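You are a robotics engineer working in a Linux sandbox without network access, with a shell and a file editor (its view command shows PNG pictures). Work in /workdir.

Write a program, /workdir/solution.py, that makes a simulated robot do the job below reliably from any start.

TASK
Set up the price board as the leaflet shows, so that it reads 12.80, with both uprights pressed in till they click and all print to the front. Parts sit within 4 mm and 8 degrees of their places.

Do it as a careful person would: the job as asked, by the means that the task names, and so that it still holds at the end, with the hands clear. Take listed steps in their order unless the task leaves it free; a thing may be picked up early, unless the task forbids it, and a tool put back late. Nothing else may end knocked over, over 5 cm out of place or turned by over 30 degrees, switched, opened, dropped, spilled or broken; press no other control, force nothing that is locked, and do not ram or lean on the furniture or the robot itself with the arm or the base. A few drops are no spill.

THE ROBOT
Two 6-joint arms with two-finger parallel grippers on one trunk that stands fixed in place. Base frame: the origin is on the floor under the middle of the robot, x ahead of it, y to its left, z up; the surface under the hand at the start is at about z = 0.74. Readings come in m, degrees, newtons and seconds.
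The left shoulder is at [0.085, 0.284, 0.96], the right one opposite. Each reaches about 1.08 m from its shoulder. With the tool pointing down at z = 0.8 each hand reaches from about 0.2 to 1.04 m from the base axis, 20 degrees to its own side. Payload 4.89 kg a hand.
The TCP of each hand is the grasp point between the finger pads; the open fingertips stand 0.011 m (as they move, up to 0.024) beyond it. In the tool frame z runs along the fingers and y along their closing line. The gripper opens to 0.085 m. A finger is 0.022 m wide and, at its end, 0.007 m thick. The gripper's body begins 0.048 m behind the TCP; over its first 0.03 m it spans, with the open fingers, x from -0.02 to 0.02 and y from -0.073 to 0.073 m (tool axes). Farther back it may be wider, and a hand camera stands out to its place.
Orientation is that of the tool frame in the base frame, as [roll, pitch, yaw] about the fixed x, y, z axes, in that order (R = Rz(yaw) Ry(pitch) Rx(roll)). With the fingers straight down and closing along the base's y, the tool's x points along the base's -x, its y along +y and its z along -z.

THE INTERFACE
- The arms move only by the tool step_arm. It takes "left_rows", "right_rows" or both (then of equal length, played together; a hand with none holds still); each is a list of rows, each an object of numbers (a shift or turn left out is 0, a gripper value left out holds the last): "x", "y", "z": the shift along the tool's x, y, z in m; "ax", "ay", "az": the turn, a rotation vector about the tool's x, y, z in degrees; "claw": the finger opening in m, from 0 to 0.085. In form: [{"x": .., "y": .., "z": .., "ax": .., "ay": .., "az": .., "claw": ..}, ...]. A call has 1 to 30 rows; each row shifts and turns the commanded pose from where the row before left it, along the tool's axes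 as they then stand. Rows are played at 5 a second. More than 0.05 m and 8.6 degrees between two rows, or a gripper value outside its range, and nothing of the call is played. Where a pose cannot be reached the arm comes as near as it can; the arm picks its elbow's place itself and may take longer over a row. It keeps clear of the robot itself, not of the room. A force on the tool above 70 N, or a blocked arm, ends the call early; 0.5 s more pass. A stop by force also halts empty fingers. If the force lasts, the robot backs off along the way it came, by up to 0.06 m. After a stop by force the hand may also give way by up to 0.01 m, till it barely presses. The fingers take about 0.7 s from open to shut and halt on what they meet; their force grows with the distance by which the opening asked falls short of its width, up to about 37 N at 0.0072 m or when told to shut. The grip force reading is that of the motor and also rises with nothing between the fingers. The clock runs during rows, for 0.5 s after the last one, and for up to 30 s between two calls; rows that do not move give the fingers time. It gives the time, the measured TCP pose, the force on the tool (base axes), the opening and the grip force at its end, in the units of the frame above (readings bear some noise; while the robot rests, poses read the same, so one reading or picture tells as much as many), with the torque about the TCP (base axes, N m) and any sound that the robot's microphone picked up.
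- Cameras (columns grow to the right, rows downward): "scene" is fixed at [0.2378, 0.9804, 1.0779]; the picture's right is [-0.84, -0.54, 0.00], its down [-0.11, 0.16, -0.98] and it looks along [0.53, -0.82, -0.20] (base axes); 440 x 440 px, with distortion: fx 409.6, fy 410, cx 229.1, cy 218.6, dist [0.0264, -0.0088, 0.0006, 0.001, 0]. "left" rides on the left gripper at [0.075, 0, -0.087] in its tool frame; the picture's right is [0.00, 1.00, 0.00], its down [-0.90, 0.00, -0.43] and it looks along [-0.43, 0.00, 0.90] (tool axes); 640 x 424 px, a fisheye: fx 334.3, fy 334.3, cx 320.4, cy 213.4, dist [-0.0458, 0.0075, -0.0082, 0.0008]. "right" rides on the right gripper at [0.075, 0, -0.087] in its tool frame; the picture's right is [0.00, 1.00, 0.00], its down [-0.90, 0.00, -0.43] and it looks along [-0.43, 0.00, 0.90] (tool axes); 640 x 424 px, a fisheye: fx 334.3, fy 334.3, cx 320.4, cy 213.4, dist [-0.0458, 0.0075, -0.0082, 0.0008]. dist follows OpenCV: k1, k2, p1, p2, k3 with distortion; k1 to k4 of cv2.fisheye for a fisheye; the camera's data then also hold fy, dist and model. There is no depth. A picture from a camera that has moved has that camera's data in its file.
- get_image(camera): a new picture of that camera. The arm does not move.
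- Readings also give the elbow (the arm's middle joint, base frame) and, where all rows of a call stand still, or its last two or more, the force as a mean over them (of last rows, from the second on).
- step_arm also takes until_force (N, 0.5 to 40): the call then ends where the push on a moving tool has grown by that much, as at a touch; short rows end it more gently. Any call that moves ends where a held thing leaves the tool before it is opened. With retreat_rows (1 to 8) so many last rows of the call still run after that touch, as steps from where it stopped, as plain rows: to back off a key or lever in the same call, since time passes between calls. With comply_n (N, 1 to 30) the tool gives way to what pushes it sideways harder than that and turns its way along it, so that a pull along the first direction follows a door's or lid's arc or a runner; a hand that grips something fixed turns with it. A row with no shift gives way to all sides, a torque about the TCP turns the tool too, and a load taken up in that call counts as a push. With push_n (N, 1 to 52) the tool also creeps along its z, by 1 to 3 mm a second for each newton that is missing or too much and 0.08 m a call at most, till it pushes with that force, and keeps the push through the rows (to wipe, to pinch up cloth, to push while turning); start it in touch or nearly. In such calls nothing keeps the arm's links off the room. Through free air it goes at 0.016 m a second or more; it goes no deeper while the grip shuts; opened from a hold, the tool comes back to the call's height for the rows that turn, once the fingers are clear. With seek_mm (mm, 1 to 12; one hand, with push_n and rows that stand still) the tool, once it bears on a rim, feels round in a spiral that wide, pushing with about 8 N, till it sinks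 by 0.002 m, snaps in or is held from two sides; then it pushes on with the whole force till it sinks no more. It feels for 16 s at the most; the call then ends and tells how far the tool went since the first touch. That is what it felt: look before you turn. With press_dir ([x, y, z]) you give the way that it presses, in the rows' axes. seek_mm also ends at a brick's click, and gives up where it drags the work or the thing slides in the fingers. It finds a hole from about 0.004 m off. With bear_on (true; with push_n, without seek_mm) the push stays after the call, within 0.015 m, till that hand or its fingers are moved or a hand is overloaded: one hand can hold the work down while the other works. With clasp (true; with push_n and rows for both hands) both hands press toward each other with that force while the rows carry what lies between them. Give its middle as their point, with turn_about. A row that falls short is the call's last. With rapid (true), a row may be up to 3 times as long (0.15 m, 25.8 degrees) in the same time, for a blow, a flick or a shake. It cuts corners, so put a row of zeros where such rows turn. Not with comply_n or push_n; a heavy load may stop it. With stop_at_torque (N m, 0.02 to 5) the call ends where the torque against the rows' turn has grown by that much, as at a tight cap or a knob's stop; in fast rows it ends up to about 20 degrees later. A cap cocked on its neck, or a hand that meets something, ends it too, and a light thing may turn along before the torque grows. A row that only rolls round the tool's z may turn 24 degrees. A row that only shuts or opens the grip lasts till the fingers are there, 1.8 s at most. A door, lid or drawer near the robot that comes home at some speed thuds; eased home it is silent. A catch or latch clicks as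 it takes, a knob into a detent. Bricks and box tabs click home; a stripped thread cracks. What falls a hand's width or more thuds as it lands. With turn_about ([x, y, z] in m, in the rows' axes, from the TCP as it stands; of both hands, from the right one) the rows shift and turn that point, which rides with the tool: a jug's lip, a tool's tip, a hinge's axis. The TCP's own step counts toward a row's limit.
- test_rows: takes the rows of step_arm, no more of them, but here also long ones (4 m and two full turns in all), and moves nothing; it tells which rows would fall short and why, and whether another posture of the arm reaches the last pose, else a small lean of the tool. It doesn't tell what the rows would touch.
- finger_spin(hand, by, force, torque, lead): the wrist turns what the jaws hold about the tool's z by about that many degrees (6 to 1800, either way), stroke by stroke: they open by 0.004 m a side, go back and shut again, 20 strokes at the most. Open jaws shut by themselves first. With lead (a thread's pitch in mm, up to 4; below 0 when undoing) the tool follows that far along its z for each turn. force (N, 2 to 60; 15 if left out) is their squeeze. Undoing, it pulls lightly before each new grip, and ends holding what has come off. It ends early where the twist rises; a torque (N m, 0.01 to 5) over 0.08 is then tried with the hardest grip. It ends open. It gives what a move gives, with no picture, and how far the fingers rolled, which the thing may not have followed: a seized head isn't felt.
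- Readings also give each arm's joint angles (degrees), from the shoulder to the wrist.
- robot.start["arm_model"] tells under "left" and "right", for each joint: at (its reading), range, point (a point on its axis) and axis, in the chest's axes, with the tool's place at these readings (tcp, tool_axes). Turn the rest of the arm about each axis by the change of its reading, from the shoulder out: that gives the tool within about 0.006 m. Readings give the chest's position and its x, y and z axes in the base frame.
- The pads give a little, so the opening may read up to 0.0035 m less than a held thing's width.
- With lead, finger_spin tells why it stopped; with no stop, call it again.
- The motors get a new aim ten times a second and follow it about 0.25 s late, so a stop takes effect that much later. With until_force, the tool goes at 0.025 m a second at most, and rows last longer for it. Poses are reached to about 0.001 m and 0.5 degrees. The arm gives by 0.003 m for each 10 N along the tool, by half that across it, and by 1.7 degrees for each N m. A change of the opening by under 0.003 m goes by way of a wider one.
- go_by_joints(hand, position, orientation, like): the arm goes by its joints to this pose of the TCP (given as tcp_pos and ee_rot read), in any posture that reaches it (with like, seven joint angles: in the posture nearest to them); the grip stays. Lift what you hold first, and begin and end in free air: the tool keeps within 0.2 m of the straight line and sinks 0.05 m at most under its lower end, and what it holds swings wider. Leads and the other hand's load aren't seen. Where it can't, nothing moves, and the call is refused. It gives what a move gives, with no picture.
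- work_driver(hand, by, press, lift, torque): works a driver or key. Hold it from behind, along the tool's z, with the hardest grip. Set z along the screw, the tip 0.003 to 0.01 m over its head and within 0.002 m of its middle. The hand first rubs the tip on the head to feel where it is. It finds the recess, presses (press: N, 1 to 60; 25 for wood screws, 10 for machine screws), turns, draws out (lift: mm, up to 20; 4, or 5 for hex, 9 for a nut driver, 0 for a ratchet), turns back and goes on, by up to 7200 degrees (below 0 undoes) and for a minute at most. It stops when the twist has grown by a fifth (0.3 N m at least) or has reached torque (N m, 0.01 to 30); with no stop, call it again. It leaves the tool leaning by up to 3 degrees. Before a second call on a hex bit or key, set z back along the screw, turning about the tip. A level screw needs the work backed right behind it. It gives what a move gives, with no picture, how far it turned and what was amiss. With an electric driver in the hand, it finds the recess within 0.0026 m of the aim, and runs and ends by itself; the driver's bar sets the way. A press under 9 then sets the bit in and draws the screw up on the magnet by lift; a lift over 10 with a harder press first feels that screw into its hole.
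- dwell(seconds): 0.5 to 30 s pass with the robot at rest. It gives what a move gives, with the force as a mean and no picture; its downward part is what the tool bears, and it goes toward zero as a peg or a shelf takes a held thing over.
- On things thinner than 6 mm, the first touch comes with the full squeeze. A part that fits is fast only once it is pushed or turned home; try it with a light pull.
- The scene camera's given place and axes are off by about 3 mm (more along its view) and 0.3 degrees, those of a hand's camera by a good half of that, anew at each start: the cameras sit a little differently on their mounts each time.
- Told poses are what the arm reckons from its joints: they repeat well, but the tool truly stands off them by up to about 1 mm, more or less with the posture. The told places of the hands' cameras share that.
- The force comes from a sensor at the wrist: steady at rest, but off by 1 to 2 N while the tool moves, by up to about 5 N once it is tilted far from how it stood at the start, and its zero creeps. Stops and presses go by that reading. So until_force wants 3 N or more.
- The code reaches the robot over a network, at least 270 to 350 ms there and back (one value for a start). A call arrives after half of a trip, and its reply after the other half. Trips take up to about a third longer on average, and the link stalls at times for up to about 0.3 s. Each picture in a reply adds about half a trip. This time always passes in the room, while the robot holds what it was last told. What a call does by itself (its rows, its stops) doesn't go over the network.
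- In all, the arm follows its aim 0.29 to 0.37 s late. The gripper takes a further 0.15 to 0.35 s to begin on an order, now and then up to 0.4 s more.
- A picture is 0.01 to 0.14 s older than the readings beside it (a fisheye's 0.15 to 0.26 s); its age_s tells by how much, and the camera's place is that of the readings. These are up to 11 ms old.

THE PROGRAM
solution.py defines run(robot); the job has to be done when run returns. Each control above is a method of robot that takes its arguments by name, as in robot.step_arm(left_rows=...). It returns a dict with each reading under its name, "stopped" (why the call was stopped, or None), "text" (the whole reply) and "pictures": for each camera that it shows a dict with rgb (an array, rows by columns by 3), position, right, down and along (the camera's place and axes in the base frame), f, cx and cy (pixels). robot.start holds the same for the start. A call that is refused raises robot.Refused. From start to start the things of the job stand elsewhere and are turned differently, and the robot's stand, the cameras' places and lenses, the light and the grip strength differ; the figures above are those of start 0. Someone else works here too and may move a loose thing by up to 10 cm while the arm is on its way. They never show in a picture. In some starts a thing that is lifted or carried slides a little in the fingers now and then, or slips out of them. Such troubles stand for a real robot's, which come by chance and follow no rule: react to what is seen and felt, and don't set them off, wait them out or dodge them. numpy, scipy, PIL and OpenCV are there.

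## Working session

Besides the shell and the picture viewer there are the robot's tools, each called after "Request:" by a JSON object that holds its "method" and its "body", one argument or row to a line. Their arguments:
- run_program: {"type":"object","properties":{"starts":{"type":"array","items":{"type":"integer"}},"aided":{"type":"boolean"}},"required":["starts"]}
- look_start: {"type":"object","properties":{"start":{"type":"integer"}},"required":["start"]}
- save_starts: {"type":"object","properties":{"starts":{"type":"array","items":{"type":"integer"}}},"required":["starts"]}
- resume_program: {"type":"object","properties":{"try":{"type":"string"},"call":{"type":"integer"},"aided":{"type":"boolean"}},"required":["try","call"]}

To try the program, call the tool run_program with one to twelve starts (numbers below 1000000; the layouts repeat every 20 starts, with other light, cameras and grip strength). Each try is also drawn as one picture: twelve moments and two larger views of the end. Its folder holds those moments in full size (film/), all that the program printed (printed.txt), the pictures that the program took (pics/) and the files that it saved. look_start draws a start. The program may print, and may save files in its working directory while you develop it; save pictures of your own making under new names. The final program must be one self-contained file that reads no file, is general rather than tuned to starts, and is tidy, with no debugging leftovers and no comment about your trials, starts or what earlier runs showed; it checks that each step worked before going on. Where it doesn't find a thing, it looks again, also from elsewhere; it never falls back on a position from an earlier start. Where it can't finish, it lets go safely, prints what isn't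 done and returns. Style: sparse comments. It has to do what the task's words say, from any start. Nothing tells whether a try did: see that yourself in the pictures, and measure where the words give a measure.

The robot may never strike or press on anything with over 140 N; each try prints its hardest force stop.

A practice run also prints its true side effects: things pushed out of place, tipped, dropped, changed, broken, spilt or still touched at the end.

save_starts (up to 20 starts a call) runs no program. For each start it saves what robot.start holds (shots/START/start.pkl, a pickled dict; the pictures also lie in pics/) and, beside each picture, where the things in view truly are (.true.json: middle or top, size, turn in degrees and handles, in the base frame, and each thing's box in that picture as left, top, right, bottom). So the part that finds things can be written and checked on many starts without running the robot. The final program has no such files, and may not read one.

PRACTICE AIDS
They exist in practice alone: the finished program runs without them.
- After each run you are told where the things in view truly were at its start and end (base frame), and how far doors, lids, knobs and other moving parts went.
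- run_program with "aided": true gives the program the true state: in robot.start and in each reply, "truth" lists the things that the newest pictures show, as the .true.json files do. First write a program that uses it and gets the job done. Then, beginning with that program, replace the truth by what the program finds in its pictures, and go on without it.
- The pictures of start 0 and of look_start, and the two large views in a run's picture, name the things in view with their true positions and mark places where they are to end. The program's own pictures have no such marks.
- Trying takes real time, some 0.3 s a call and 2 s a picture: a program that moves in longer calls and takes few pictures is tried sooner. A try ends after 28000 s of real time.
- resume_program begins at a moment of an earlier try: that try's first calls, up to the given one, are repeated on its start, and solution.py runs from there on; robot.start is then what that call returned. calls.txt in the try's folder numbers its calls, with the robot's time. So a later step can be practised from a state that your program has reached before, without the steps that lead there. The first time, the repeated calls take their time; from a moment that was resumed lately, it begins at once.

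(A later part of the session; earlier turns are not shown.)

```bash
cd /workdir; cat src/i_hold.py src/h_find.py
```

```text
# ---------------------------------------------------------------- taking parts up and passing them between the hands

STANDOFF = 65
HANDOVER_COST = 4


@dataclasses.dataclass
class Grip:
    """The tool's pose in a part's frame. `feels`: the fingertips end at the far face and feel for what is under it."""
    pose: np.ndarray
    width: float
    cost: float
    feels: bool


@functools.lru_cache(None)
def grips(shape):
    """All the ways to pinch one of the shape's boxes."""
    found, axes = [], np.eye(3)
    pad = np.array(lattice(np.linspace(-10, 10, 11), np.linspace(-35, -1, 18))) * MM
    for box, (a, u, v), side, tilt in lattice(shape.boxes, itertools.permutations(range(3)), (1, -1), (0, -15, 15, -30, 30, -48, 48)):
        size, middle = box[1] - box[0], box.mean(0)
        if size[a] > 0.076:
            continue
        along = side * axes[v] * np.cos(tilt * DEG) + axes[u] * np.sin(tilt * DEG)
        frame = np.c_[np.cross(axes[a], along), axes[a], along]
        points, corner = pad @ frame[:, ::2].T, 0.011 * abs(np.sin(tilt * DEG))
        depths = {0.031 + corner / 2, 0.024, 0.018, 0.011, min(size[v] - 0.5 * MM, 0.018)}
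        for depth, offset in lattice(sorted(depths), np.array((0, -12, 12, -24, 24, -45, 45, -80, 80)) * MM):
            tip = side * axes[v] * (depth - corner - size[v] / 2)
            inside = np.abs(tip + points)[:, v] < size[v] / 2
            if abs(offset) > max(size[u] / 2 - 0.006, 0) or not inside.any():
                continue
            tip[u] = offset - points[inside, u].mean()
            touch = np.all(np.abs(tip + points) <= size / 2, axis=1)
            pose = shift(*middle + tip - along * tip_depth(size[a]))
            pose[:3, :3] = frame
            if touch.any() and points[touch].dot(along).max() > -0.02 \
                    and gripper_shape(size[a] + 0.006).nearest(apply(inv(pose), shape.skin)) > 0.002:
                lever = np.linalg.norm(middle + tip + points[touch].mean(0) - shape.middle)
                cost = size[a] / 0.03 + lever / 0.025 + (lever / 0.07) ** 2 + 3 * (1 - np.sqrt(touch.mean())) + abs(tilt) / 90
                found += [Grip(pose @ turn(z=flip), size[a], cost, abs(depth - size[v]) < 0.002) for flip in (0, 180)]
    if shape is STAR:
        spins = [at(z=56) @ turn(y=k * 360 / 14) @ at(z=-56) for k in (-2, -1, 1, 2)]
        found += [dataclasses.replace(grip, pose=spin @ grip.pose) for grip in found for spin in spins
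                  if grip.width > 0.06 and abs(grip.pose[1, 2]) > 0.6]
    return found


def strain(hand, tools):
    """How awkward these poses of the tool are for this arm: least when it points down, its camera outward or back."""
    x, z = tools[..., :3, 0], tools[..., :3, 2]
    return 3 * (1 + z[..., 2]) + 2 * np.maximum(hand.side * z[..., 1], 0) + 2 * np.maximum(-z[..., 0], 0) \
        + 0.8 * np.abs(z[..., 1]) + 0.3 * (1 + x[..., 0]) ** 2 - 0.1 * hand.side * x[..., 1]


def compatible(first, second):
    """Whether two hands can hold a part with these grips, and come and go."""
    shapes = [gripper_shape(min(grip.width + 0.014, OPEN)) for grip in (first, second)]
    return all(gap(first.pose @ at(z=-a), shapes[0], second.pose @ at(z=-b), shapes[1]) > 0.003
               for a, b in ((0, 0), (0, 20), (20, 0), (0, 45), (45, 0)))


class Handler:
    def __init__(self, table, finder):
        self.table, self.rig, self.finder = table, table.rig, finder

    def holder(self, part):
        return part.carrier if part.carrier in self.rig.hands else None

    def hold_on(self, part):
        return Grip(inv(part.offset), part.carrier.holds, 0, False)

    def after_slip(self, part):
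        """The part's place is unknown, and the hands go up."""
        part.lose()
        for hand in self.rig.hands:
            hand.holds = 0.0
        self.rig.move({hand: [at(z=50) @ hand.aim] for hand in self.rig.hands})

    def opening(self, hand, part, grip, pose):
        """The finger opening with which the hand can get to this grip and lift the part; None if it can't."""
        tool = pose @ grip.pose @ at(z=-1.5 * grip.feels)
        path = [tool, tool @ at(z=-STANDOFF), tool, at(z=45) @ tool]
        for width in np.minimum(grip.width + np.array((0.022, 0.012, 0.007)), OPEN):
            if self.table.passable(hand, path, 0.0015, width=width, but=[part], arms=False):
                return width
        return None

    def likely_grips(self, part, pose):
        """The (hand, grip) pairs that are in reach and seem free if the part lies at this pose."""
        table, options = self.table, np.array(grips(part.shape))
        tools = pose @ np.array([grip.pose for grip in options])
        reached = np.array([hand.reaches(tools) & (tools[:, 2, 2] < -0.3) for hand in self.rig.hands])
        solids = [solid for solid in table.solids(but=[part]) if gap(pose, part.shape, *solid) < FAR]
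        for width in {grip.width for grip in options}:
            some = reached.any(0) & [grip.width == width for grip in options]
            corners = np.vstack([lattice(*box.T) for box in gripper_shape(min(width + 0.007, OPEN)).boxes])
            points = carry(tools[some] @ at(z=-1.5), corners)
            rooms = [points[..., 2] - table.z] + [shape.distance(apply(inv(T), points)) for T, shape in solids]
            reached[:, some] &= np.min(rooms, axis=(0, 2)) > 0.001
        return [(hand, grip) for hand, good in zip(self.rig.hands, reached) for grip in options[good]]

    def choices(self, part, merit):
        """(hand, grip, opening) to take the part with, the best first; `merit(hand, grip)` gives (cost, check) for its use."""
        options = []
        for hand, grip in self.likely_grips(part, part.pose):
            tool = part.pose @ grip.pose
            cost = grip.cost + strain(hand, tool) + 4 * max(hand.side * (self.table.middle()[1] - tool[1, 3]), 0)
            cost += sum(3 * np.all(np.less(apart(tool, miss), (0.03, 20))) for miss in part.misses)
            extra, check = merit(hand, grip)
            options.append((cost + HANDOVER_COST, hand, grip, None))
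            if extra < HANDOVER_COST:
                options.append((cost + extra, hand, grip, check))
        for _, hand, grip, check in sorted(options, key=lambda option: option[0]):
            opening = self.opening(hand, part, grip, part.pose)
            if opening and (check is None or check()):
                yield hand, grip, opening

    def slides(self, part):
        """Clear shifts of a lying part: first the short ones after which it can be gripped, then the longest."""
        table, shape, options = self.table, part.shape, []
        solids, middle = table.solids(but=[part]), apply(part.pose, shape.middle)

        def clear(move):
            pose = shift(*move) @ at(z=1.5) @ part.pose
            return table.holds(middle + move - (0.06, 0, 0)) and all(gap(pose, shape, *solid) > 0 for solid in solids)

        for bearing in yaw_of(table.base.pose) + np.arange(0, 360, 22.5):
            moves = list(itertools.takewhile(clear, np.outer(np.arange(0.015, 0.17, 0.015), turn(z=bearing)[:3, 0])))
            for move in moves[::-3]:
                pose, length = shift(*move) @ part.pose, np.linalg.norm(move)
                likely = self.likely_grips(part, pose)
                tried = [likely[i] for i in table.rng.permutation(len(likely))[:8]]
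                free = sum(bool(self.opening(hand, part, grip, pose)) for hand, grip in tried)
                worth = np.log(1 + min(free * len(likely) / len(tried), 40)) + 3 - 8 * length if free else 8 * length
                options.append((worth - 40 * max(middle[0] + move[0] - 0.9, 0) + 0.3 * table.rng.random(), move))
        return [move for _, move in sorted(options, key=lambda option: -option[0])]

    def presses(self, part, move):
        """(hand, tool pose) pairs that put the shut fingertips on the part's top: at its middle, then nearer its leading end."""
        table, shape = self.table, part.shape
        way, middle = move / np.linalg.norm(move), apply(part.pose, shape.middle)
        lead = ((apply(part.pose, shape.skin) - middle) @ way).max() - 0.014
        hands = sorted(self.rig.hands, key=lambda hand: hand.side * (table.middle()[1] - middle[1]))
        tips = np.array(lattice((-0.011, 0.011), (-0.007, 0.007), [tip_depth(0)]))
        for ahead in (0, lead)[:1 + (lead > 0.01)]:
            column = middle + ahead * way + np.outer(np.arange(0.06, -0.06, -MM), UP)
            for top in column[shape.distance(apply(inv(part.pose), column)) < 0][:1]:
                for lean, hand, bearing, roll in lattice((0, 20, 35, 48), hands, (0, -40, 40, -80, 80), (0, 180, 90, -90)):
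                    tool = turn(y=-lean, z=bearing) @ DOWN @ turn(z=roll)
                    corners = apply(tool, tips)
                    yield hand, shift(*top - corners[corners[:, 2] < corners[:, 2].min() + MM].mean(0)) @ tool

    def nudge(self, part):
        """Slides a part that can't be gripped where it lies, with the shut fingertips pressed on its top."""
        table, rig = self.table, self.rig
        for move, hand, tool in ((move, *press) for move in self.slides(part)[:8] for press in self.presses(part, move)):
            path = [at(z=3) @ tool, at(z=35) @ tool, at(z=3) @ tool, shift(*move) @ at(z=3) @ tool, shift(*move) @ at(z=35) @ tool]
            if table.passable(hand, path, 0.0015, width=0.0, but=[part], arms=False):
                hand.claw = 0.0
                if table.visit(hand, path[1]):
                    break
        else:
            raise Trouble(f'the {part.name} lies where it cannot be gripped')
        if rig.go(hand, at(z=-8) @ tool, step=0.004, until_force=6):
            rig.go(hand, shift(*move) @ hand.aim, step=0.006)
        rig.go(hand, at(z=35) @ hand.aim)
        part.lose()

    def close_on(self, hand, part, grip):
        """From the standoff: goes in and grips. Backs off again and tells False if that fails."""
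        rig, opening = self.rig, hand.claw
        tool = part.pose @ grip.pose
        rig.go(hand, tool @ at(z=5 - STANDOFF) @ hand.lag(), settle=1)
        growth = (tip_depth(grip.width) - tip_depth(opening)) / MM
        goal = tool @ at(z=(growth + 4) * grip.feels)
        touched = rig.go(hand, goal @ hand.lag(), step=0.005, until_force=7)
        if not touched or (inv(tool) @ hand.pose)[2, 3] > -0.004:
            if grip.feels or touched:
                rig.go(hand, hand.aim @ at(z=-growth - 0.2), settle=1)
            rig.grip(hand, 0.0)
            if abs(hand.width - grip.width) < max(0.0025, 0.1 * grip.width) and hand.width > 0.0015:
                return True
            rig.grip(hand, opening)
        rig.go(hand, hand.aim @ at(z=-STANDOFF), step=0.02)
        return False

    def take(self, part, merit, prepare=None):
        """One try at taking the part from where it stands or lies."""
        table, rig = self.table, self.rig
        planned, source = part.pose, part.carrier or part
        for hand, grip, opening in itertools.islice(self.choices(part, merit), 6):
            if part.fallen or not (prepare and prepare(hand, grip)):
                table.park(rig.other(hand))
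            hand.claw = opening
            if table.visit(hand, planned @ grip.pose @ at(z=-STANDOFF)):
                break
        else:
            return self.nudge(part)
        if not table.confirm(source, [rig.look(hand)]) and not part.fallen:
            table.locate(source, hand)
        if apart(planned, part.pose)[0] > 0.008:
            return
        if apart(hand.aim, part.pose @ grip.pose)[0] > 0.08:
            table.travel(hand, part.pose @ grip.pose @ at(z=-STANDOFF), opening)
        if self.close_on(hand, part, grip):
            part.carrier, part.offset, hand.holds = hand, inv(grip.pose), hand.width
            for _ in range(4):
                if rig.go(hand, at(z=42) @ hand.aim, step=0.012) or table.room(hand, hand.aim, arms=False) > 0.004:
                    break
        else:
            part.misses.append(part.pose @ grip.pose)
            part.lose()

    def release(self, part, carrier):
        hand = part.carrier
        part.pass_to(carrier)
        claw, hand.holds = min(hand.holds + 0.014, OPEN), 0.0
        self.rig.grip(hand, claw)
        self.rig.go(hand, hand.aim @ at(z=-STANDOFF), step=0.015)

    def lay(self, part, pose):
        """Lowers the held part at this pose till it touches, and lets go."""
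        hand = part.carrier
        self.table.travel(hand, at(z=50) @ pose @ inv(part.offset))
        self.rig.go(hand, at(z=-60) @ hand.aim, step=0.005, until_force=6)
        self.release(part, None)

    def measure_part(self, part, views, poses=(), others=(), trust=1.1):
        """Fits the part from these poses, or as held and perhaps slid, with the other things' bodies.
        Stores the poses and gives the views if it was made out."""
        play, pivot, results = (2,) * 6, np.eye(4), []
        if self.holder(part):
            play, pivot = (3, 1, 3, 0.7, 3, 0.7), inv(part.offset)
            probes = [Probe(view, self.table.solids(but=[part])) for view in views]
            poses = [part.pose, slide_search(probes, part)]
        for pose in poses:
            bodies = {thing: copy.copy(body) for thing, body in dict(others).items()}
            bodies[part] = Body(part.shape, pose, play, pivot, reach=6)
            fitted = self.table.measure(views, bodies)
            results.append((part.credit(bodies[part], fitted) * (1 if results else trust), bodies, fitted))
        credit, bodies, fitted = max(results, key=lambda result: result[0])
        if not credit or any(body.match < 0.42 for body in bodies.values()):
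            return None
        for thing, body in bodies.items():
            thing.pose = body.pose
        return fitted

    def meet(self, part, visits):
        """Holds the part out and brings the other hand near it. A visit is (cost, pose in the part's frame, opening).
        Returns the index of the one that was made."""
        table, rig, giver = self.table, self.rig, part.carrier
        taker, held = rig.other(giver), inv(part.offset)
        costs, poses, openings = map(np.array, zip(*visits))
        index = table.rng.integers(len(visits), size=100000)
        spots = table.rng.uniform((-0.1, -0.25, 0.12), (0.22, 0.25, 0.45), (len(index), 3))
        places = random_turns(len(index), table.rng)
        places[:, :3, 3] = table.middle() + spots
        places = places @ shift(*-part.shape.middle)
        gives, takes = places @ held, places @ poses[index]
        costs = costs[index] + strain(giver, gives) + strain(taker, takes) + np.abs(spots - (0.14, 0, 0)) @ (4, 3, 6)
        order = np.argsort(np.where(giver.reaches(gives) & taker.reaches(takes), costs, np.inf))
        table.park(taker)
        for k in order[:600]:
            if table.passable(giver, [gives[k], gives[k] @ at(z=-STANDOFF)], 0.03):
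                with giver.supposing(gives[k]):
                    path, taker.claw = [takes[k], takes[k] @ at(z=-STANDOFF)], openings[index[k]]
                    way = table.passable(taker, path, 0.002, width=taker.claw, but=[part]) and table.route(taker, path[1])
                if way and table.drive(giver, table.route(giver, gives[k])) and table.drive(taker, way):
                    return index[k]
                table.park(taker)
        raise Trouble(f'the hands cannot meet with the {part.name}')

    def sight_held(self, part):
        """Measures the part that is held out, with both cameras."""
        views = self.measure_part(part, [self.rig.look(hand) for hand in self.rig.hands])
        if views and part.sightings is not None:
            part.sightings += [(view, part.pose) for view in views]

    def recognise(self, part):
        """Settles which way a part is turned if its sightings tell. Else gives the turnings to be looked at."""
        if part.sightings is None:
            return []
        ways = turnings(part.shape)
        scores = [[likeness(mark, view, pose @ way) for mark in part.marks for view, pose in part.sightings] for way in ways]
        best = np.array([max((s for s in row if s is not None), default=-1) for row in scores])
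        if best.max() > max(0.62 - 0.01 * len(part.sightings), np.sort(best)[-2] + 0.15):
            part.offset, part.sightings = part.offset @ ways[best.argmax()], None
            return []
        known = np.array([sum(s is not None for s in row) for row in scores]) - 5 * np.maximum(best, 0)
        return [way for way, share in zip(ways, known) if share < known.min() + 0.5 or share == 0]

    def inspect(self, part):
        """Shows the held part to the other hand's camera till it is known which way it is turned."""
        table, viewer, held = self.table, self.rig.other(part.carrier), self.hold_on(part)
        for lap in range(5):
            ways = self.recognise(part)
            if not ways:
                return
            visits = []
            for way, mark, lean, bearing in lattice(ways, part.marks, (20, 45), np.arange(0, 360, 45) + 20 * lap):
                points, normal = apply(way, mark.points[::7]), way[:3, :3] @ mark.normal
                frame = shift(*points.mean(0)) @ twist(np.r_[0, 0, 0, Rotation.align_vectors([-normal], [UP])[0].as_rotvec()])
                camera = frame @ turn(z=bearing) @ turn(x=lean) @ shift(z=-0.15)
                hidden = gripper_shape(held.width).hides(apply(inv(held.pose), camera[:3, 3]), apply(inv(held.pose), points))
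                if hidden.mean() < 0.35:
                    visits += [(lean / 30 + 4 * hidden.mean() + 2 * table.rng.random() * bool(lap),
                                camera @ turn(z=roll) @ inv(viewer.mount), OPEN) for roll in (0, 90, 180, 270)]
            self.meet(part, visits)
            self.sight_held(part)
        if self.recognise(part):
            raise Trouble(f'it cannot be seen which way the {part.name} is turned')

    def hand_over(self, part, merit):
        """Passes the part to the other hand: into a grip that serves, else into one from which that can be had."""
        rig, giver, held = self.rig, part.carrier, self.hold_on(part)
        taker = rig.other(giver)

        def serving(hand):
            options = sorted(((*merit(hand, grip), grip) for grip in grips(part.shape)), key=lambda o: o[0] + o[2].cost)
            return ((cost + grip.cost, grip) for cost, check, grip in options if cost < HANDOVER_COST and check())

        offers = list(itertools.islice(((cost, grip) for cost, grip in serving(taker) if compatible(held, grip)), 16))
        if not offers:
            goals = [grip for _, grip in itertools.islice(serving(giver), 8)]
            offers = ((grip.cost, grip) for grip in sorted(grips(part.shape), key=lambda grip: grip.cost)
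                      if compatible(held, grip) and any(compatible(grip, goal) for goal in goals))
            offers = list(itertools.islice(offers, 30))
        grip = offers[self.meet(part, [(cost, grip.pose, min(grip.width + 0.016, OPEN)) for cost, grip in offers])][1]
        planned = part.pose
        self.sight_held(part)
        if apart(planned, part.pose)[0] > 0.003 and not compatible(self.hold_on(part), grip):
            return
        if self.close_on(taker, part, grip):
            claw, giver.holds = min(giver.holds + 0.012, OPEN), 0.0
            part.carrier, part.offset, taker.holds = taker, inv(grip.pose), taker.width
            rig.grip(giver, claw)
            rig.go(giver, giver.aim @ at(z=-STANDOFF), step=0.015)


# ---------------------------------------------------------------- finding a part that has fallen

class Finder:
    """Takes pictures of the table before a part is lifted, and finds the part by what has changed in them."""

    def __init__(self, table):
        self.table, self.rig = table, table.rig
        self.before, self.vacated = [], None

    def tour(self):
        views, middle = [], self.table.middle()
        for eye, aim, yaw in (((0.1, 0.38), (0.1, 0.1), -90), ((-0.22, 0.18), (0.08, 0.14), 0)):
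            self.table.arrange({hand: self.rig.viewpoint(hand, middle + (eye[0], eye[1] * hand.side, 0.44),
                                                         middle + (aim[0], aim[1] * hand.side, 0), yaw * hand.side)
                                for hand in self.rig.hands})
            views += [self.rig.look(hand) for hand in self.rig.hands]
        return views

    def remember(self, part):
        table = self.table
        self.before = self.tour()
        for thing in (table.base, table.figure_rack, table.frame_rack, table.rail):
            if thing.carrier is None and not thing.fallen and not table.confirm(thing, self.before):
                if not table.find(thing, self.before):
                    table.locate(thing, self.rig.left if thing is table.figure_rack else self.rig.right)
        self.vacated = part.pose, part.shape

    def close_views(self, pose, shape):
        """Three pictures of the shape at this pose, from near and from different sides."""
        table, views, sides = self.table, [], []
        target, points = apply(pose, shape.middle), apply(pose, shape.skin[::len(shape.skin) // 30]) + 0.004 * UP
        hands = sorted(self.rig.hands, key=lambda hand: hand.side * (table.middle()[1] - target[1]))
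        stances = lattice((0.22, 0.3, 0.37), hands, (55, 75)) + lattice((0.25, 0.35, 0.45), hands, (40, 27))
        for least, (distance, hand, rise), bearing in lattice((0.7, 0.35), stances, (0, -80, 80, -40, 40, -60, 60, -125, 125)):
            bearing *= hand.side
            side = turn(y=rise, z=bearing)[:3, 0]
            eye = target - distance * side
            hidden = np.any([solid.hides(apply(inv(T), eye), apply(inv(T), points)) for T, solid in table.solids()], axis=0)
            if hidden.mean() > 1 - least or any(side @ other > 0.93 for other in sides):
                continue
            goals = [self.rig.viewpoint(hand, eye, target, yaw) for yaw in (np.clip(bearing, -90, 90), 0)]
            if any(table.room(hand, goal, arms=False) > 0.012 and table.visit(hand, goal) for goal in goals):
                views.append(self.rig.look(hand))
                sides.append(side)
                if len(views) == 3:
                    break
        return views

    def rough_poses(self, part, views, likely):
        """The region score, and groups of poses near which the part may be, the most telling first."""
        table, shape, rng = self.table, part.shape, self.table.rng
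        probes = [Probe(view, table.solids()) for view in views]
        changes = [change_map(probe, before, table.z, self.vacated) for probe, before in zip(probes, self.before)]
        region, above = region_scorer(probes, changes, shape), support_scorer([], shape, table.z)
        groups = [np.array(poses) for poses in (likely[:1], likely[1:]) if poses]
        for _ in range(3):
            rest, starts = region_scorer(probes, changes, shape), fallen_poses(probes, changes, shape, table.z, table.holds, rng)
            if len(starts):
                poses = climb(lambda P: rest(P) + 0.002 * above(P), starts, 8, shape.middle, 60)[1]
                spots = carry(poses, shape.middle[None])[:, 0]
                groups.append(poses[np.linalg.norm(spots - spots[0], axis=1) < 0.05])
                changes = [change - np.maximum(change, 0) * covered(probe.view, poses[0], shape) for probe, change in zip(probes, changes)]
        edges, found = edge_scorer(probes, shape), []
        for group in groups:
            starts = np.vstack([group, scatter(np.repeat(group, 600 // len(group), axis=0), 3, shape.middle, rng)])
            scores, poses = climb(lambda P: edges(P) + 10 * region(P) + 0.3 * above(P).clip(-1, 0), starts, 2.5, shape.middle, 15, 8)
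            if table.holds(apply(poses[0], shape.middle)):
                found.append((scores[0], np.vstack([poses, group])))
        return region, [group for _, group in sorted(found, key=lambda item: -item[0])]

    def pin_down(self, part, views, region, poses, likely):
        """The body that best suits the near pictures, starting from these poses. At a likely pose a slot holds it."""
        table, shape, likely = self.table, part.shape, np.array(likely)
        near = [solid for solid in table.solids() if gap(poses[0], shape, *solid) < FAR]
        looks = part_scorer([Probe(view, table.solids()) for view in views], part, poses[0])
        support = support_scorer(near, shape, table.z)

        def score(P):
            off = carry(P, shape.middle[None]) - carry(likely, shape.middle[None])[:, 0]
            slotted = (np.linalg.norm(off * (1, 1, 0.35), axis=-1) < 0.004).any(1)
            return looks(P) + 10 * region(P) + 1.5 * support(P) * ~slotted

        starts = scatter(np.repeat(poses, 1500 // len(poses), axis=0), 4, shape.middle, np.random.default_rng(0))
        likely_near = [pose for pose in likely if gap(poses[0], shape, pose, shape) < 0.01]
        poses = climb(score, np.array([*poses, *likely_near, *starts]), 2.5, shape.middle, 30, 12)[1]
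        body = Body(shape, poses[0], (2, 2, 2, 2, 2, 2), shift(*shape.middle), reach=4)
        return body, table.measure(views, {part: body})

    def seek(self, part, likely=()):
        """Finds the part. Near where it stood, or near one of the likely poses, it is taken to be turned as there."""
        table, shape = self.table, part.shape
        likely = [self.vacated[0], *likely]
        table.doubts = [(pose, shape) for pose in likely]
        region, groups = self.rough_poses(part, self.tour(), likely)
        results = []
        for group in groups:
            table.doubts = [(pose, shape) for pose in likely + [group[0]]]
            views = self.close_views(group[0], shape)
            if len(views) > 1:
                results.append(self.pin_down(part, views, region, group, likely))
                if results[-1][0].match > 0.75 and results[-1][0].seen > 30:
                    break
        body, views = max(results, key=lambda result: result[0].match * min(result[0].seen, 30), default=(None, None))
        if not body or body.match < 0.6 or body.seen < 20:
            raise Trouble(f'the {part.name} fell and was not found again')
        part.pose, part.lost, part.fallen, table.doubts = body.pose, False, True, []
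        part.sightings = [(view, body.pose) for view in views]
        for pose, way in lattice(likely, turnings(shape)):
            if np.all(np.less(apart(body.pose @ way, pose), (0.035, 12))):
                part.pose, part.sightings = body.pose @ way, None
```

```bash
cd /workdir; cat dev/vis.py; cat dev/ed.py; cat mk.sh lg.sh ev.sh; cat dev/ps.py; ls runs | tail -20
```

```text
import sys,pickle,json,glob,os
sys.path.insert(0,'/workdir/dev')
from mont import mont,lab
for _f in sorted(glob.glob('/workdir/src/*.py')): exec(compile(open(_f).read(),_f,'exec'))
np.set_printoptions(precision=2,suppress=True,linewidth=170)
MOUNT0=shift(0.075,0,-0.0878); MOUNT0[:3,:3]=np.array([[0,1,0],[-0.9027,0,-0.4302],[-0.4302,0,0.9027]]).T
def mkview(p,width=0.085):
    T=camera_pose(p); tool=T@inv(MOUNT0)
    if 'read' in p:
        h=min(['left','right'],key=lambda h:np.linalg.norm(p['read'][h+'_tcp_pos']-tool[:3,3])); width=p['read'][h+'_width']
    return View(p,screens=[(tool,gripper_shape(width))])
def draw(view,bodies,s=2,crop=None,g=0.7,flip=True,dots=True):
    im=(255*(view.rgb[:,:,::-1]/255)**g).astype(np.uint8); im=cv2.resize(im,None,fx=s,fy=s,interpolation=cv2.INTER_CUBIC)
    solids=[(b.pose,b.shape) for b in bodies]; al=[]
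    for b in bodies:
        if not len(b.shape.edges): continue
        t=Trace(view,b,solids,3)
        if not t.size: continue
        f,w=t.peaks(1.0); al.append(t.uv)
        for uv,n,ff,ww in zip(t.uv,t.normal,f,w):
            d=np.array([n[1],-n[0]])*2
            P=lambda q:tuple(np.round(((q+0.5)*s-0.5)*16).astype(int))
            cv2.line(im,P(uv-d),P(uv+d),(0,255,0) if abs(ff)<1 and ww>0.3 else (255,0,255),1,cv2.LINE_AA,4)
    if crop is True and al:
        al=np.vstack(al); crop=[max(0,al[:,0].min()-15),max(0,al[:,1].min()-15),al[:,0].max()+15,al[:,1].max()+15]
    if crop is not None and crop is not True: im=im[int(crop[1]*s):int(crop[3]*s),int(crop[0]*s):int(crop[2]*s)]
    return np.ascontiguousarray(im[::-1,::-1]) if flip and view.fisheye else im
def truth(s):
    th={}
    for c in ['scene','left','right']:
        for t in json.load(open(f'/workdir/shots/{s%20}/pics/000_{c}.true.json'))['things']:
            th[(t['name'],tuple(t['centre']))]=t
    out={}
    for k,t in th.items(): out.setdefault(k[0],[]).append(t)
    return out
def tpose(t): return planar(t['centre'][0],t['centre'][1],t['yaw'],t['foot_top_z'][0])
def ortho(view,T,ur,vr,res=0.25,g=0.7,step=10):
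    U,V=np.meshgrid(np.arange(ur[0],ur[1],res),np.arange(vr[1],vr[0],-res))
    im=view.sample(view.project(apply(T,np.stack([U,V,0*U],-1)*MM)))[:,:,::-1]
    im=np.ascontiguousarray((255*np.clip(im/255,0,1)**g).astype(np.uint8))
    for u in np.arange(np.ceil(ur[0]/step),ur[1]/step)*step:
        x=int(round((u-ur[0])/res)); cv2.line(im,(x,0),(x,8),(0,255,0)); cv2.putText(im,'%d'%u,(x-10,20),0,0.35,(0,255,0))
    for v in np.arange(np.ceil(vr[0]/step),vr[1]/step)*step:
        y=int(round((vr[1]-v)/res)); cv2.line(im,(0,y),(8,y),(0,255,0)); cv2.putText(im,'%d'%v,(10,y+4),0,0.35,(0,255,0))
    return im
from scipy.optimize import least_squares
def fitdims(build,D,free,groups,laps=3,extra=[],cam=(1.0,0.15),tie=True):
    """groups: list of (views, pose). Fits dims, poses and cameras."""
    D=dict(D); groups=[[v,T] for v,T in groups]
    for lap in range(laps):
        sh=build(D); obs=[]
        for gi,g in enumerate(groups):
            b=Body(sh,g[1],(3,3,0.01,0.01,0.01,1),reach=8 if lap==0 else 2); 
            for v in g[0]:
                if not hasattr(v,'p0'): v.p0=v.pose
                v.pose=v.p0 if lap==0 else v.pose
            fit(g[0],[b],cam); g[1]=b.pose
            for v in g[0]:
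                t=Trace(v,b,[(b.pose,sh)],4)
                if not t.size: continue
                f,w=t.peaks(2.0 if lap==0 else 1.2); obs.append((gi,v,t,f,w))
        def un(x):
            d=dict(D); d.update(zip(free,x[:len(free)])); return d
        n=len(free)
        def res(x):
            s=build(un(x)); r=[]
            for k,(gi,v,t,f,w) in enumerate(obs):
                P=s.edges[t.edge,0]*(1-t.along[:,None])+s.edges[t.edge,1]*t.along[:,None]
                c=x[n+6*k:n+6*k+6]; Tc=v.pose@twist(c*np.repeat([MM,DEG],3))
                r.append(np.sqrt(w)*(((v.project(apply(groups[gi][1],P),Tc)-t.uv)*t.normal).sum(1)-f))
                r.append(0.3*untwist(inv(v.p0)@Tc)/np.repeat([cam[0]*MM,cam[1]*DEG],3))
            return np.concatenate(r+[(x[:n]-[D[k] for k in free])*0.05])
        x=least_squares(res,np.r_[[D[k] for k in free],np.zeros(6*len(obs))],loss='soft_l1',f_scale=0.3,max_nfev=15).x
        D=un(x)
        for k,o in enumerate(obs): o[1].pose=o[1].pose@twist(x[n+6*k:n+6*k+6]*np.repeat([MM,DEG],3))
        r=res(x); print('lap',lap,'med',np.median(np.abs(r[r!=0])).round(3))
    print({k:round(float(D[k]),2) for k in free})
    return D,groups
def load(run,start='*'):
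    f=glob.glob('/workdir/runs/%03d_start%s/shots.pkl'%(run,start))[0]; out=[]
    for s in pickle.load(open(f,'rb')):
        v=View(dict(rgb=s['rgb'],f=s['focal'][0],fy=s['focal'][1],cx=s['centre'][0],cy=s['centre'][1],dist=s['dist'],model='fisheye'),s['pose'],[(T,gripper_shape(w)) for T,w in s['tools'].values()])
        v.s=s; v.tool=s['tools'][s['hand']][0]; v.width=s['tools'][s['hand']][1]; out.append(v)
    return out
def sheet(V,idx,n=3,s=1,g=0.8):
    mont([lab((255*(V[i].rgb[::-1,::-1,::-1]/255)**g).astype(np.uint8),'%d %s'%(i,V[i].s['tag'])) for i in idx],'/workdir/v/a.png',n,s)
def tags(V): print(' '.join('%d%s:%s'%(i,v.s['hand'][0],v.s['tag'].replace(' ','_')) for i,v in enumerate(V) if i==0 or v.s['tag']!=V[i-1].s['tag']))
def restore(run,start,i,V=None,C=None):
    """A table as it was known at shot i."""
    V=V or load(run,start); s=V[i].s
    C=C or pickle.load(open('/workdir/runs/%03d_start%d/cases.pkl'%(run,start),'rb'))
    class R: pass
    r=R(); r.start=pickle.load(open(f'/workdir/shots/{start%20}/start.pkl','rb'))
    rig=Rig(r); t=Table(rig); t.edge=s['edge']
    for h in rig.hands: h.pose,h.width=s['tools'][h.name]; h.aim=h.pose; h.claw=min(h.width,OPEN); h.joints=s['joints'][h.name]
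    for x,(n,p,c),ms in zip(t.things,s['things'],C['marks']):
        x.name=n; x.carrier=None; x.offset=p if p is not None else np.eye(4); x.lost=p is None; x.marks=list(MARKS.get(x.shape,())) or [Mark(*m) for m in ms]
    by={x.name:x for x in t.things[:3]}; by.update({h.name:h for h in rig.hands})
    for x,(n,p,c) in zip(t.things,s['things']):
        x.pass_to(by.get(c))
        if c in ('left','right'): by[c].holds=by[c].width
    return rig,t,V
def rep(p,old,new,count=1):
    p='/workdir/'+p; s=open(p).read()
    assert s.count(old)>=1,('missing',old[:60]); assert count==0 or s.count(old)==count,('many',old[:60],s.count(old))
    open(p,'w').write(s.replace(old,new))
def cut(p,a,b,new):
    p='/workdir/'+p; s=open(p).read(); i=s.index(a); j=s.index(b,i) if b else len(s)
    open(p,'w').write(s[:i]+new+s[j:])
#!/bin/sh
cd /workdir; cat src/*.py dev/dbg.py dev/$1.py > solution.py
#!/bin/sh
# usage: lg.sh run start from to
grep -v '^ *$' /workdir/runs/$1_start$2/printed.txt | sed 's/stops so far: [0-9]*, the hardest at [0-9]* N *|* *//' | grep -v '!! \[\[' | awk -v a=${3:-0} -v b=${4:-99999} '($1+0>=a && $1+0<=b) || $1+0==0' | sed -E 's/ +/ /g; s/\[ /[/g; s/np.float64//g' | cut -c1-${5:-170}
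#!/bin/sh
# events only
for d in /workdir/runs/$1_start*; do s=${d##*start}; echo "== $s"; /workdir/lg.sh $1 $s | grep -v -E 'heard: snap|bring -5 True|close True|PART|^ ?[0-9]+ base' | awk '!/ sight/ || /MOVED/' | head -${2:-30}; done
# slide_search from disturbed poses on recorded sights
exec(open('/workdir/dev/vis.py').read())
import time
rng=np.random.default_rng(1); W=float(os.environ.get('W',25))
_ps=print_scorer
def print_scorer(*a):
    f=_ps(*a); return lambda P:f(P)*W/25
res={}
for run,st in eval(sys.argv[1]):
    V=load(run,st); C=pickle.load(open('/workdir/runs/%03d_start%d/cases.pkl'%(run,st),'rb')); done=set()
    for i,v in enumerate(V[:-3]):
        if not v.s['tag'].startswith('sight') or v.s['hand']!='left' or V[i+1].s['hand']!='right' or not V[i+2].s['tag'].startswith('sight'): continue
        rig,t,_=restore(run,st,i+2,V,C); P=[p for h in rig.hands for p in t.on(h)]
        if not P or not P[0].prints(): continue
        key=(P[0].name,sum(k[0]==P[0].name for k in done))
        if key[1]>1: continue
        done.add(key); off=P[0].offset; idx=t.things.index(P[0]); rig,t,_=restore(run,st,i,V,C); p=t.things[idx]
        if p.carrier not in rig.hands: continue
        p.offset=off; true=p.pose; probes=[Probe(u,t.solids(but=[p])) for u in V[i:i+2]]
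        for k in range(3):
            d=at(rng.normal()*9,0,-rng.uniform(-5,15))@turn(y=rng.normal()*8) if k else np.eye(4)
            p.offset=d@off; t0=time.process_time(); T=slide_search(probes,p); e=apart(true@shift(*p.shape.middle),T@shift(*p.shape.middle))
            if e[0]>0.004: print(run,st,i,p.name,untwist(d)/np.repeat([MM,DEG],3),untwist(inv(true)@T)/np.repeat([MM,DEG],3))
            res.setdefault(p.name[:4],[]).append((e[0]/MM,e[1],time.process_time()-t0))
for k,r in res.items(): r=np.array(r); print(k,len(r),'bad',((r[:,0]>3)|(r[:,1]>4)).sum(),'med',np.median(r,0),'max',r.max(0))
023_start109
023_start111
023_start122
023_start149
023_start166
023_start172
023_start29
023_start31
024_start24
024_start28
024_start29
024_start31
025_start109
025_start114
025_start122
025_start138
025_start139
025_start149
025_start166
025_start172
```

```bash
cd /workdir; cat src/d_wide.py | sed -n 1,260p
```

```text
# ---------------------------------------------------------------- wide searches for a part that has slid or fallen

def depth_map(view, solids):
    """The distance to the nearest of the (pose, shape) solids at each pixel; infinite where there is none."""
    h, w = view.rgb.shape[:2]
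    rays = view.rays(np.stack(np.meshgrid(np.arange(0.5, w, 2), np.arange(0.5, h, 2)), -1)).reshape(-1, 3)
    depth = np.full(len(rays), np.inf, np.float32)
    for pose, shape in solids:
        eye, local = apply(inv(pose), view.pose[:3, 3]), rays @ pose[:3, :3] + 1e-12
        for box in shape.boxes - eye:
            middle, radius = box.mean(0), np.linalg.norm(box[1] - box[0]) / 2
            limit = middle @ middle - radius ** 2
            near = np.flatnonzero(local @ middle > (np.sqrt(limit) if limit > 0 else -np.inf))
            t = box[:, None] / local[near]
            enter, leave = t.min(0).max(1), t.max(0).min(1)
            hit = (enter < leave) & (enter > 0)
            depth[near[hit]] = np.minimum(depth[near[hit]], enter[hit])
    return cv2.resize(depth.reshape(h // 2, w // 2), (w, h), interpolation=cv2.INTER_NEAREST)


class Probe:
    """A view with the distance to what is known at each pixel."""

    def __init__(self, view, solids):
        self.view, self.eye = view, view.pose[:3, 3]
        self.depth = depth_map(view, view.screens + list(solids))

    def pixels(self, points, slack=0.004):
        """Row and column of each point, and whether it can be seen."""
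        uv = self.view.project(points)
        u, v = np.moveaxis(np.clip(np.round(uv), 0, np.array(self.depth.shape[::-1]) - 1).astype(int), -1, 0)
        return uv, (v, u), self.view.inside(uv) & (np.linalg.norm(points - self.eye, axis=-1) < self.depth[v, u] + slack)


def carry(poses, vectors, w=1):
    """Points (w = 1) or directions (w = 0) as they lie at each of the poses."""
    return vectors @ poses[:, :3, :3].transpose(0, 2, 1) + w * poses[:, None, :3, 3]


def random_turns(count, rng):
    poses = np.tile(np.eye(4), (count, 1, 1))
    poses[:, :3, :3] = Rotation.from_quat(rng.normal(size=(count, 4))).as_matrix()
    return poses


def scatter(poses, spread, pivot, rng):
    """Each pose shifted and turned about the pivot at random (mm and degrees)."""
    v = rng.normal(size=(len(poses), 6)) * spread * np.repeat([MM, DEG], 3)
    moves = np.tile(np.eye(4), (len(poses), 1, 1))
    moves[:, :3, :3], moves[:, :3, 3] = Rotation.from_rotvec(v[:, 3:]).as_matrix(), v[:, :3]
    return poses @ shift(*pivot) @ moves @ shift(*-pivot)


def climb(score, poses, spread, pivot, keep=40, laps=10, tries=20):
    """The best poses climb the score by shrinking random steps. Returns scores and poses, best first."""
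    rng = np.random.default_rng(0)
    scores = np.concatenate([score(poses[i:i + 1000]) for i in range(0, len(poses), 1000)])
    for lap in range(laps):
        order = np.argsort(-scores)[:keep if lap < laps // 2 else max(keep // 3, 1)]
        scores, poses = scores[order], poses[order]
        trials = scatter(np.repeat(poses, tries, axis=0), np.multiply(spread, 0.8 ** lap), pivot, rng)
        results = score(trials).reshape(-1, tries)
        best = results.argmax(1) + tries * np.arange(len(poses))
        better = results.max(1) > scores
        scores[better], poses[better] = results.max(1)[better], trials[best][better]
    order = np.argsort(-scores)
    return scores[order], poses[order]


def edge_scorer(probes, shape, blur=1.4):
    """A function that rates poses by how much of the shape's outline lies on edges in the pictures."""
    lengths = np.linalg.norm(shape.edges[:, 1] - shape.edges[:, 0], axis=1)
    counts = np.clip(np.round(lengths / 0.006), 1, 10).astype(int)
    edge = np.repeat(np.arange(len(counts)), counts)
    along = np.concatenate([(np.arange(n) + 0.5) / n for n in counts])[:, None]
    ways = (shape.edges[:, 1] - shape.edges[:, 0])[edge]
    points, steps = shape.edges[edge, 0] + along * ways, ways / counts[edge, None]
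    inwards, firsts, slopes = 0.3 * MM * shape.inward[edge], np.cumsum(counts) - counts, []
    for probe in probes:
        smooth = cv2.GaussianBlur(probe.view.rgb, (0, 0), blur)
        level = 25 + cv2.GaussianBlur(smooth.mean(2), (0, 0), 8)
        slopes.append(np.stack(np.gradient(smooth, axis=(1, 0)), -1) / level[..., None, None])

    def score(poses):
        world, total = carry(poses, points), np.zeros(len(poses))
        for probe, slope in zip(probes, slopes):
            uv, index, seen = probe.pixels(world)
            to_eye = np.einsum('nji,nj->ni', poses[:, :3, :3], probe.eye - poses[:, :3, 3])[:, None] - points
            facing = np.einsum('mfc,nmc->nmf', shape.faces[edge], to_eye)
            way, inward = (probe.view.project(world + carry(poses, v, 0)) - uv for v in (0.1 * steps, inwards))
            length = np.linalg.norm(way, axis=-1) + 1e-9
            way /= length[..., None]
            normal = way[..., ::-1] * [-1, 1]
            normal *= np.sign((normal * inward).sum(-1) + 1e-12)[..., None]
            across, lengthwise = (np.einsum('nmcd,nmd->nmc', slope[index], v) for v in (normal, way))
            tinted = shape.tints[edge].any(1) & ~(facing > 0).all(-1)
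            contrast = np.where(tinted, (across * shape.tints[edge]).sum(-1), np.abs(across).mean(-1))
            contrast = np.maximum(contrast - 1.5 * np.abs(lengthwise).mean(-1), 0)
            weight = 10 * length * (seen & (facing >= 0).any(-1))
            shown, worth = (np.add.reduceat(v, firsts, axis=1) for v in (weight, weight * contrast / (contrast + 0.02)))
            total += (np.sqrt(shown) * (worth / (shown + 1e-9) - 0.4)).sum(1)
        return total
    return score


def print_scorer(probes, marks, near):
    """A function that rates poses round `near` by how well the pictures show the printed marks, up to 1 for each."""
    rng, samples = np.random.default_rng(0), []
    for mark in marks:
        points = rng.choice(mark.points, 200)
        kernel = np.exp(-0.5 * (cdist(points, mark.points) / 0.002) ** 2)
        samples.append((points, mark.normal, kernel @ mark.shades / kernel.sum(1, keepdims=True)))
    blurs = [0.0023 * probe.view.focal[0] / np.linalg.norm(near[:3, 3] - probe.eye) for probe in probes]
    images = [np.log(cv2.GaussianBlur(probe.view.rgb, (0, 0), blur) + 15) for probe, blur in zip(probes, blurs)]

    def score(poses):
        total = np.zeros(len(poses))
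        for (probe, image), (points, normal, wanted) in lattice(zip(probes, images), samples):
            to_eye = probe.eye - carry(poses, points.mean(0)[None])[:, 0]
            facing = dot(poses[:, :3, :3] @ normal, to_eye) > 0.3 * np.linalg.norm(to_eye, axis=1)
            _, index, seen = probe.pixels(carry(poses[facing], points))
            weight = np.sqrt(seen / np.maximum(seen.sum(1, keepdims=True), 1))[..., None]
            shading = np.linalg.qr(weight * (points + normal))[0]
            a, b = (v - shading @ (shading.transpose(0, 2, 1) @ v) for v in (weight * wanted, weight * image[index]))
            aa, ab, bb = (dot(u, v).sum(1) for u, v in ((a, a), (a, b), (b, b)))
            total[facing] += seen.mean(1) * np.maximum(ab, 0) ** 2 / ((aa + 0.02) * (bb + 0.09 * aa + 1e-6))
        return total
    return score


def part_scorer(probes, part, near):
    """A function that rates a part's poses round `near` by its outline and its print."""
    edges, prints = edge_scorer(probes, part.shape), print_scorer(probes, part.prints(), near)
    ways = turnings(part.shape) if part.lost or part.sightings is not None else [np.eye(4)]
    return lambda poses: edges(poses) + 40 * np.max([prints(poses @ way) for way in ways], axis=0)


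def slide_search(probes, part):
    """The pose of a held part that may have slid and turned between the pads."""
    rng, tool, centre = np.random.default_rng(0), part.carrier.pose, np.zeros(3)
    looks = part_scorer(probes, part, part.pose)

    def score(tools):
        poses = tools @ part.offset
        palm, pads = part.shape.distance(carry(inv(poses) @ tool, np.array([(0, 0, -0.044), (0, 0, 0.006)]))).T
        return looks(poses) - 100 * ((palm < 0) | (pads > 0.02))

    down = tool[:3, :3] @ (-tool[2, :3] * (1, 0, 1))
    drops = np.array([shift(*down * drop) @ tool for drop in np.linspace(0, sag(tool, part.pose, part.shape), 800)])
    starts = np.vstack([tool[None], scatter(drops, (3, 0, 3, 0, 3, 0), centre, rng)]
                       + [scatter(np.tile(tool, (2000, 1, 1)), spread, centre, rng)
                          for spread in ((12, 0, 16, 0, 14, 0), (130 * part.shape.size.max(), 0, 12, 0, 4, 0))])
    return climb(score, starts, (4, 0.4, 4, 0, 3, 0), centre, keep=24)[1][0] @ part.offset


def covered(view, pose, shape):
    """1 at the pixels on and next to the shape at this pose, else 0."""
    return cv2.dilate(np.isfinite(depth_map(view, [(pose, shape)])).astype(np.float32), np.ones((7, 7)))


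def change_map(probe, before, table, vacated):
    """From -1 where a picture is as before to 1 where it has changed; 0 where the part or its shadow was before."""
    view, (pose, shape) = probe.view, vacated
    h, w = view.rgb.shape[:2]
    rays = view.rays(np.stack(np.meshgrid(np.arange(w), np.arange(h)), -1))
    depth = np.minimum(probe.depth, np.clip((table - probe.eye[2]) / np.minimum(rays[..., 2], -1e-3), 0, 2))
    spots = probe.eye + rays * depth[..., None]
    old = before.sample(before.project(spots))
    new, old = (np.log(cv2.GaussianBlur(np.maximum(image, 0), (0, 0), 1.0) + 15) for image in (view.rgb, old))
    new -= np.median((new - old)[::4, ::4], axis=(0, 1))
    square = np.ones((3, 3))
    step = np.maximum(new - cv2.dilate(old, square), 0) - np.maximum(cv2.erode(old, square) - new, 0)
    light, grey = step.mean(2), ramp(np.ptp(step, axis=2), 0.14, 0.07)
    shadow = grey * ramp(light, -0.8, -0.6) * (light < 0)
    lifted = ramp(np.ptp(step, axis=2) - 0.4 * light, 0.1, 0.04) * (light > 0) * (shape.distance(apply(inv(pose), spots)) < 0.07)
    changed = ramp(np.abs(step).max(2), 0.025, 0.11) * (1 - 0.35 * shadow - 0.5 * lifted)
    return ((2 * changed - 1) * (1 - covered(view, pose, shape))).astype(np.float32)


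def region_scorer(probes, changes, shape):
    """A function that rates poses by how much of the shape falls on what has changed: about 1 for each view."""
    points, normals, areas = shape.patches(max(0.008, shape.size.max() / 18))
    areas = areas / np.prod(np.sort(shape.size)[1:]) * 0.5 ** 2

    def score(poses):
        world, ways, total = carry(poses, points), carry(poses, normals, 0), np.zeros(len(poses))
        for probe, change in zip(probes, changes):
            _, index, seen = probe.pixels(world)
            to_eye = probe.eye - world
            cover = areas * np.maximum((ways * to_eye).sum(-1), 0) / np.linalg.norm(to_eye, axis=-1) ** 3
            total += (cover * seen * change[index]).sum(1)
        return total
    return score


def fallen_poses(probes, changes, shape, table, allowed, rng, count=6000):
    """Random poses of the shape, most of them lying flat, at spots that have changed in several views."""
    spots = [np.zeros((0, 3))]
    smooth = [cv2.blur(change, (5, 5)) for change in changes]
    for probe, change in zip(probes, smooth):
        pixels = np.argwhere(change > 0.1)[:, ::-1]
        if len(pixels):
            rays = probe.view.rays(rng.choice(pixels, 6000))
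            heights = np.minimum(rng.exponential(rng.choice((0.015, 0.1), len(rays))), 0.3)
            spots.append(probe.eye + rays * ((table + heights - probe.eye[2]) / np.minimum(rays[:, 2], -0.1))[:, None])
    spots = np.vstack(spots)
    spots = spots[allowed(spots)]
    if not len(spots):
        return np.zeros((0, 4, 4))
    votes = sum(change[index] * seen for change, (_, index, seen) in zip(smooth, (p.pixels(spots) for p in probes)))
    spots = spots[np.argsort(-votes)[:1500]]
    sides = [T for T in Rotation.create_group('O').as_matrix() if np.abs(T[2]) @ shape.size < 0.03]
    lying = Rotation.from_rotvec(np.outer(rng.uniform(0, 2 * np.pi, count), UP)).as_matrix() @ rng.choice(sides, count)
    poses = random_turns(count, rng)
    poses[::2, :3, :3] = lying[::2]
    inner = shape.middle + shape.size * rng.uniform(-0.4, 0.4, (count, 3))
    poses[:, :3, 3] = rng.choice(spots, count) - np.einsum('nij,nj->ni', poses[:, :3, :3], inner)
    return poses


def support_scorer(solids, shape, table):
    """A function that gives, for poses of the shape, minus the mm by which it floats or sinks into something."""
    points = shape.skin[np.linspace(0, len(shape.skin) - 1, 60).astype(int)]
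    points = np.vstack([points] + [lattice(*box.T) for box in shape.boxes])

    def score(poses):
        world = carry(poses, points)
        least = world[..., 2].min(1) - table
        for pose, solid in solids:
            least = np.minimum(least, solid.distance(apply(inv(pose), world)).min(1))
        return -np.maximum(np.abs(least / MM - 0.5) - 1, 0)
    return score


def shades(view, points):
    """The log colours at these points, smoothed over about a millimetre."""
    blur = 1.2 * MM * view.focal[0] / np.linalg.norm(points.reshape(-1, 3).mean(0) - view.pose[:3, 3])
    return np.log(np.maximum(view.sample(view.project(points), cv2.GaussianBlur(view.rgb, (0, 0), blur)), 0) + 15)


def likeness(mark, view, pose):
    """How well the picture shows the mark on a part at this pose, up to 1; None if that face can't be seen."""
    to_eye = apply(inv(pose), view.pose[:3, 3]) - mark.points.mean(0)
    seen = view.clear(apply(pose, mark.points))
    if mark.normal @ to_eye < 0.4 * np.linalg.norm(to_eye) or seen.mean() < 0.5:
        return None
    points, size = mark.points[seen], np.ptp(mark.points, axis=0)
    waves = np.array(lattice(*[np.arange(1 + int(s / 0.01)) / max(s, MM) for s in size]))
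    shading = np.cos(np.pi * waves * (points - mark.points.min(0))[:, None]).prod(2)
    detail = np.linalg.pinv(shading, 1e-3)
    slips = np.array(lattice(*[(0,) if k else (-2, -1, 0, 1, 2) for k in mark.normal])) * MM
    found = shades(view, apply(pose, points + slips[:, None]))
    found = found - shading @ (detail @ found)
    if mark.shades is None:
        return 1 - 0.03 / (found.std((1, 2)).min() + 0.03)
    wanted = mark.shades[seen] - shading @ (detail @ mark.shades[seen])
    spread = wanted.std() * np.hypot(found.std((1, 2)), 0.3 * wanted.std())
    return max(((wanted * found).mean((1, 2)) / (spread + 1e-9)).max(), 0.0)
```

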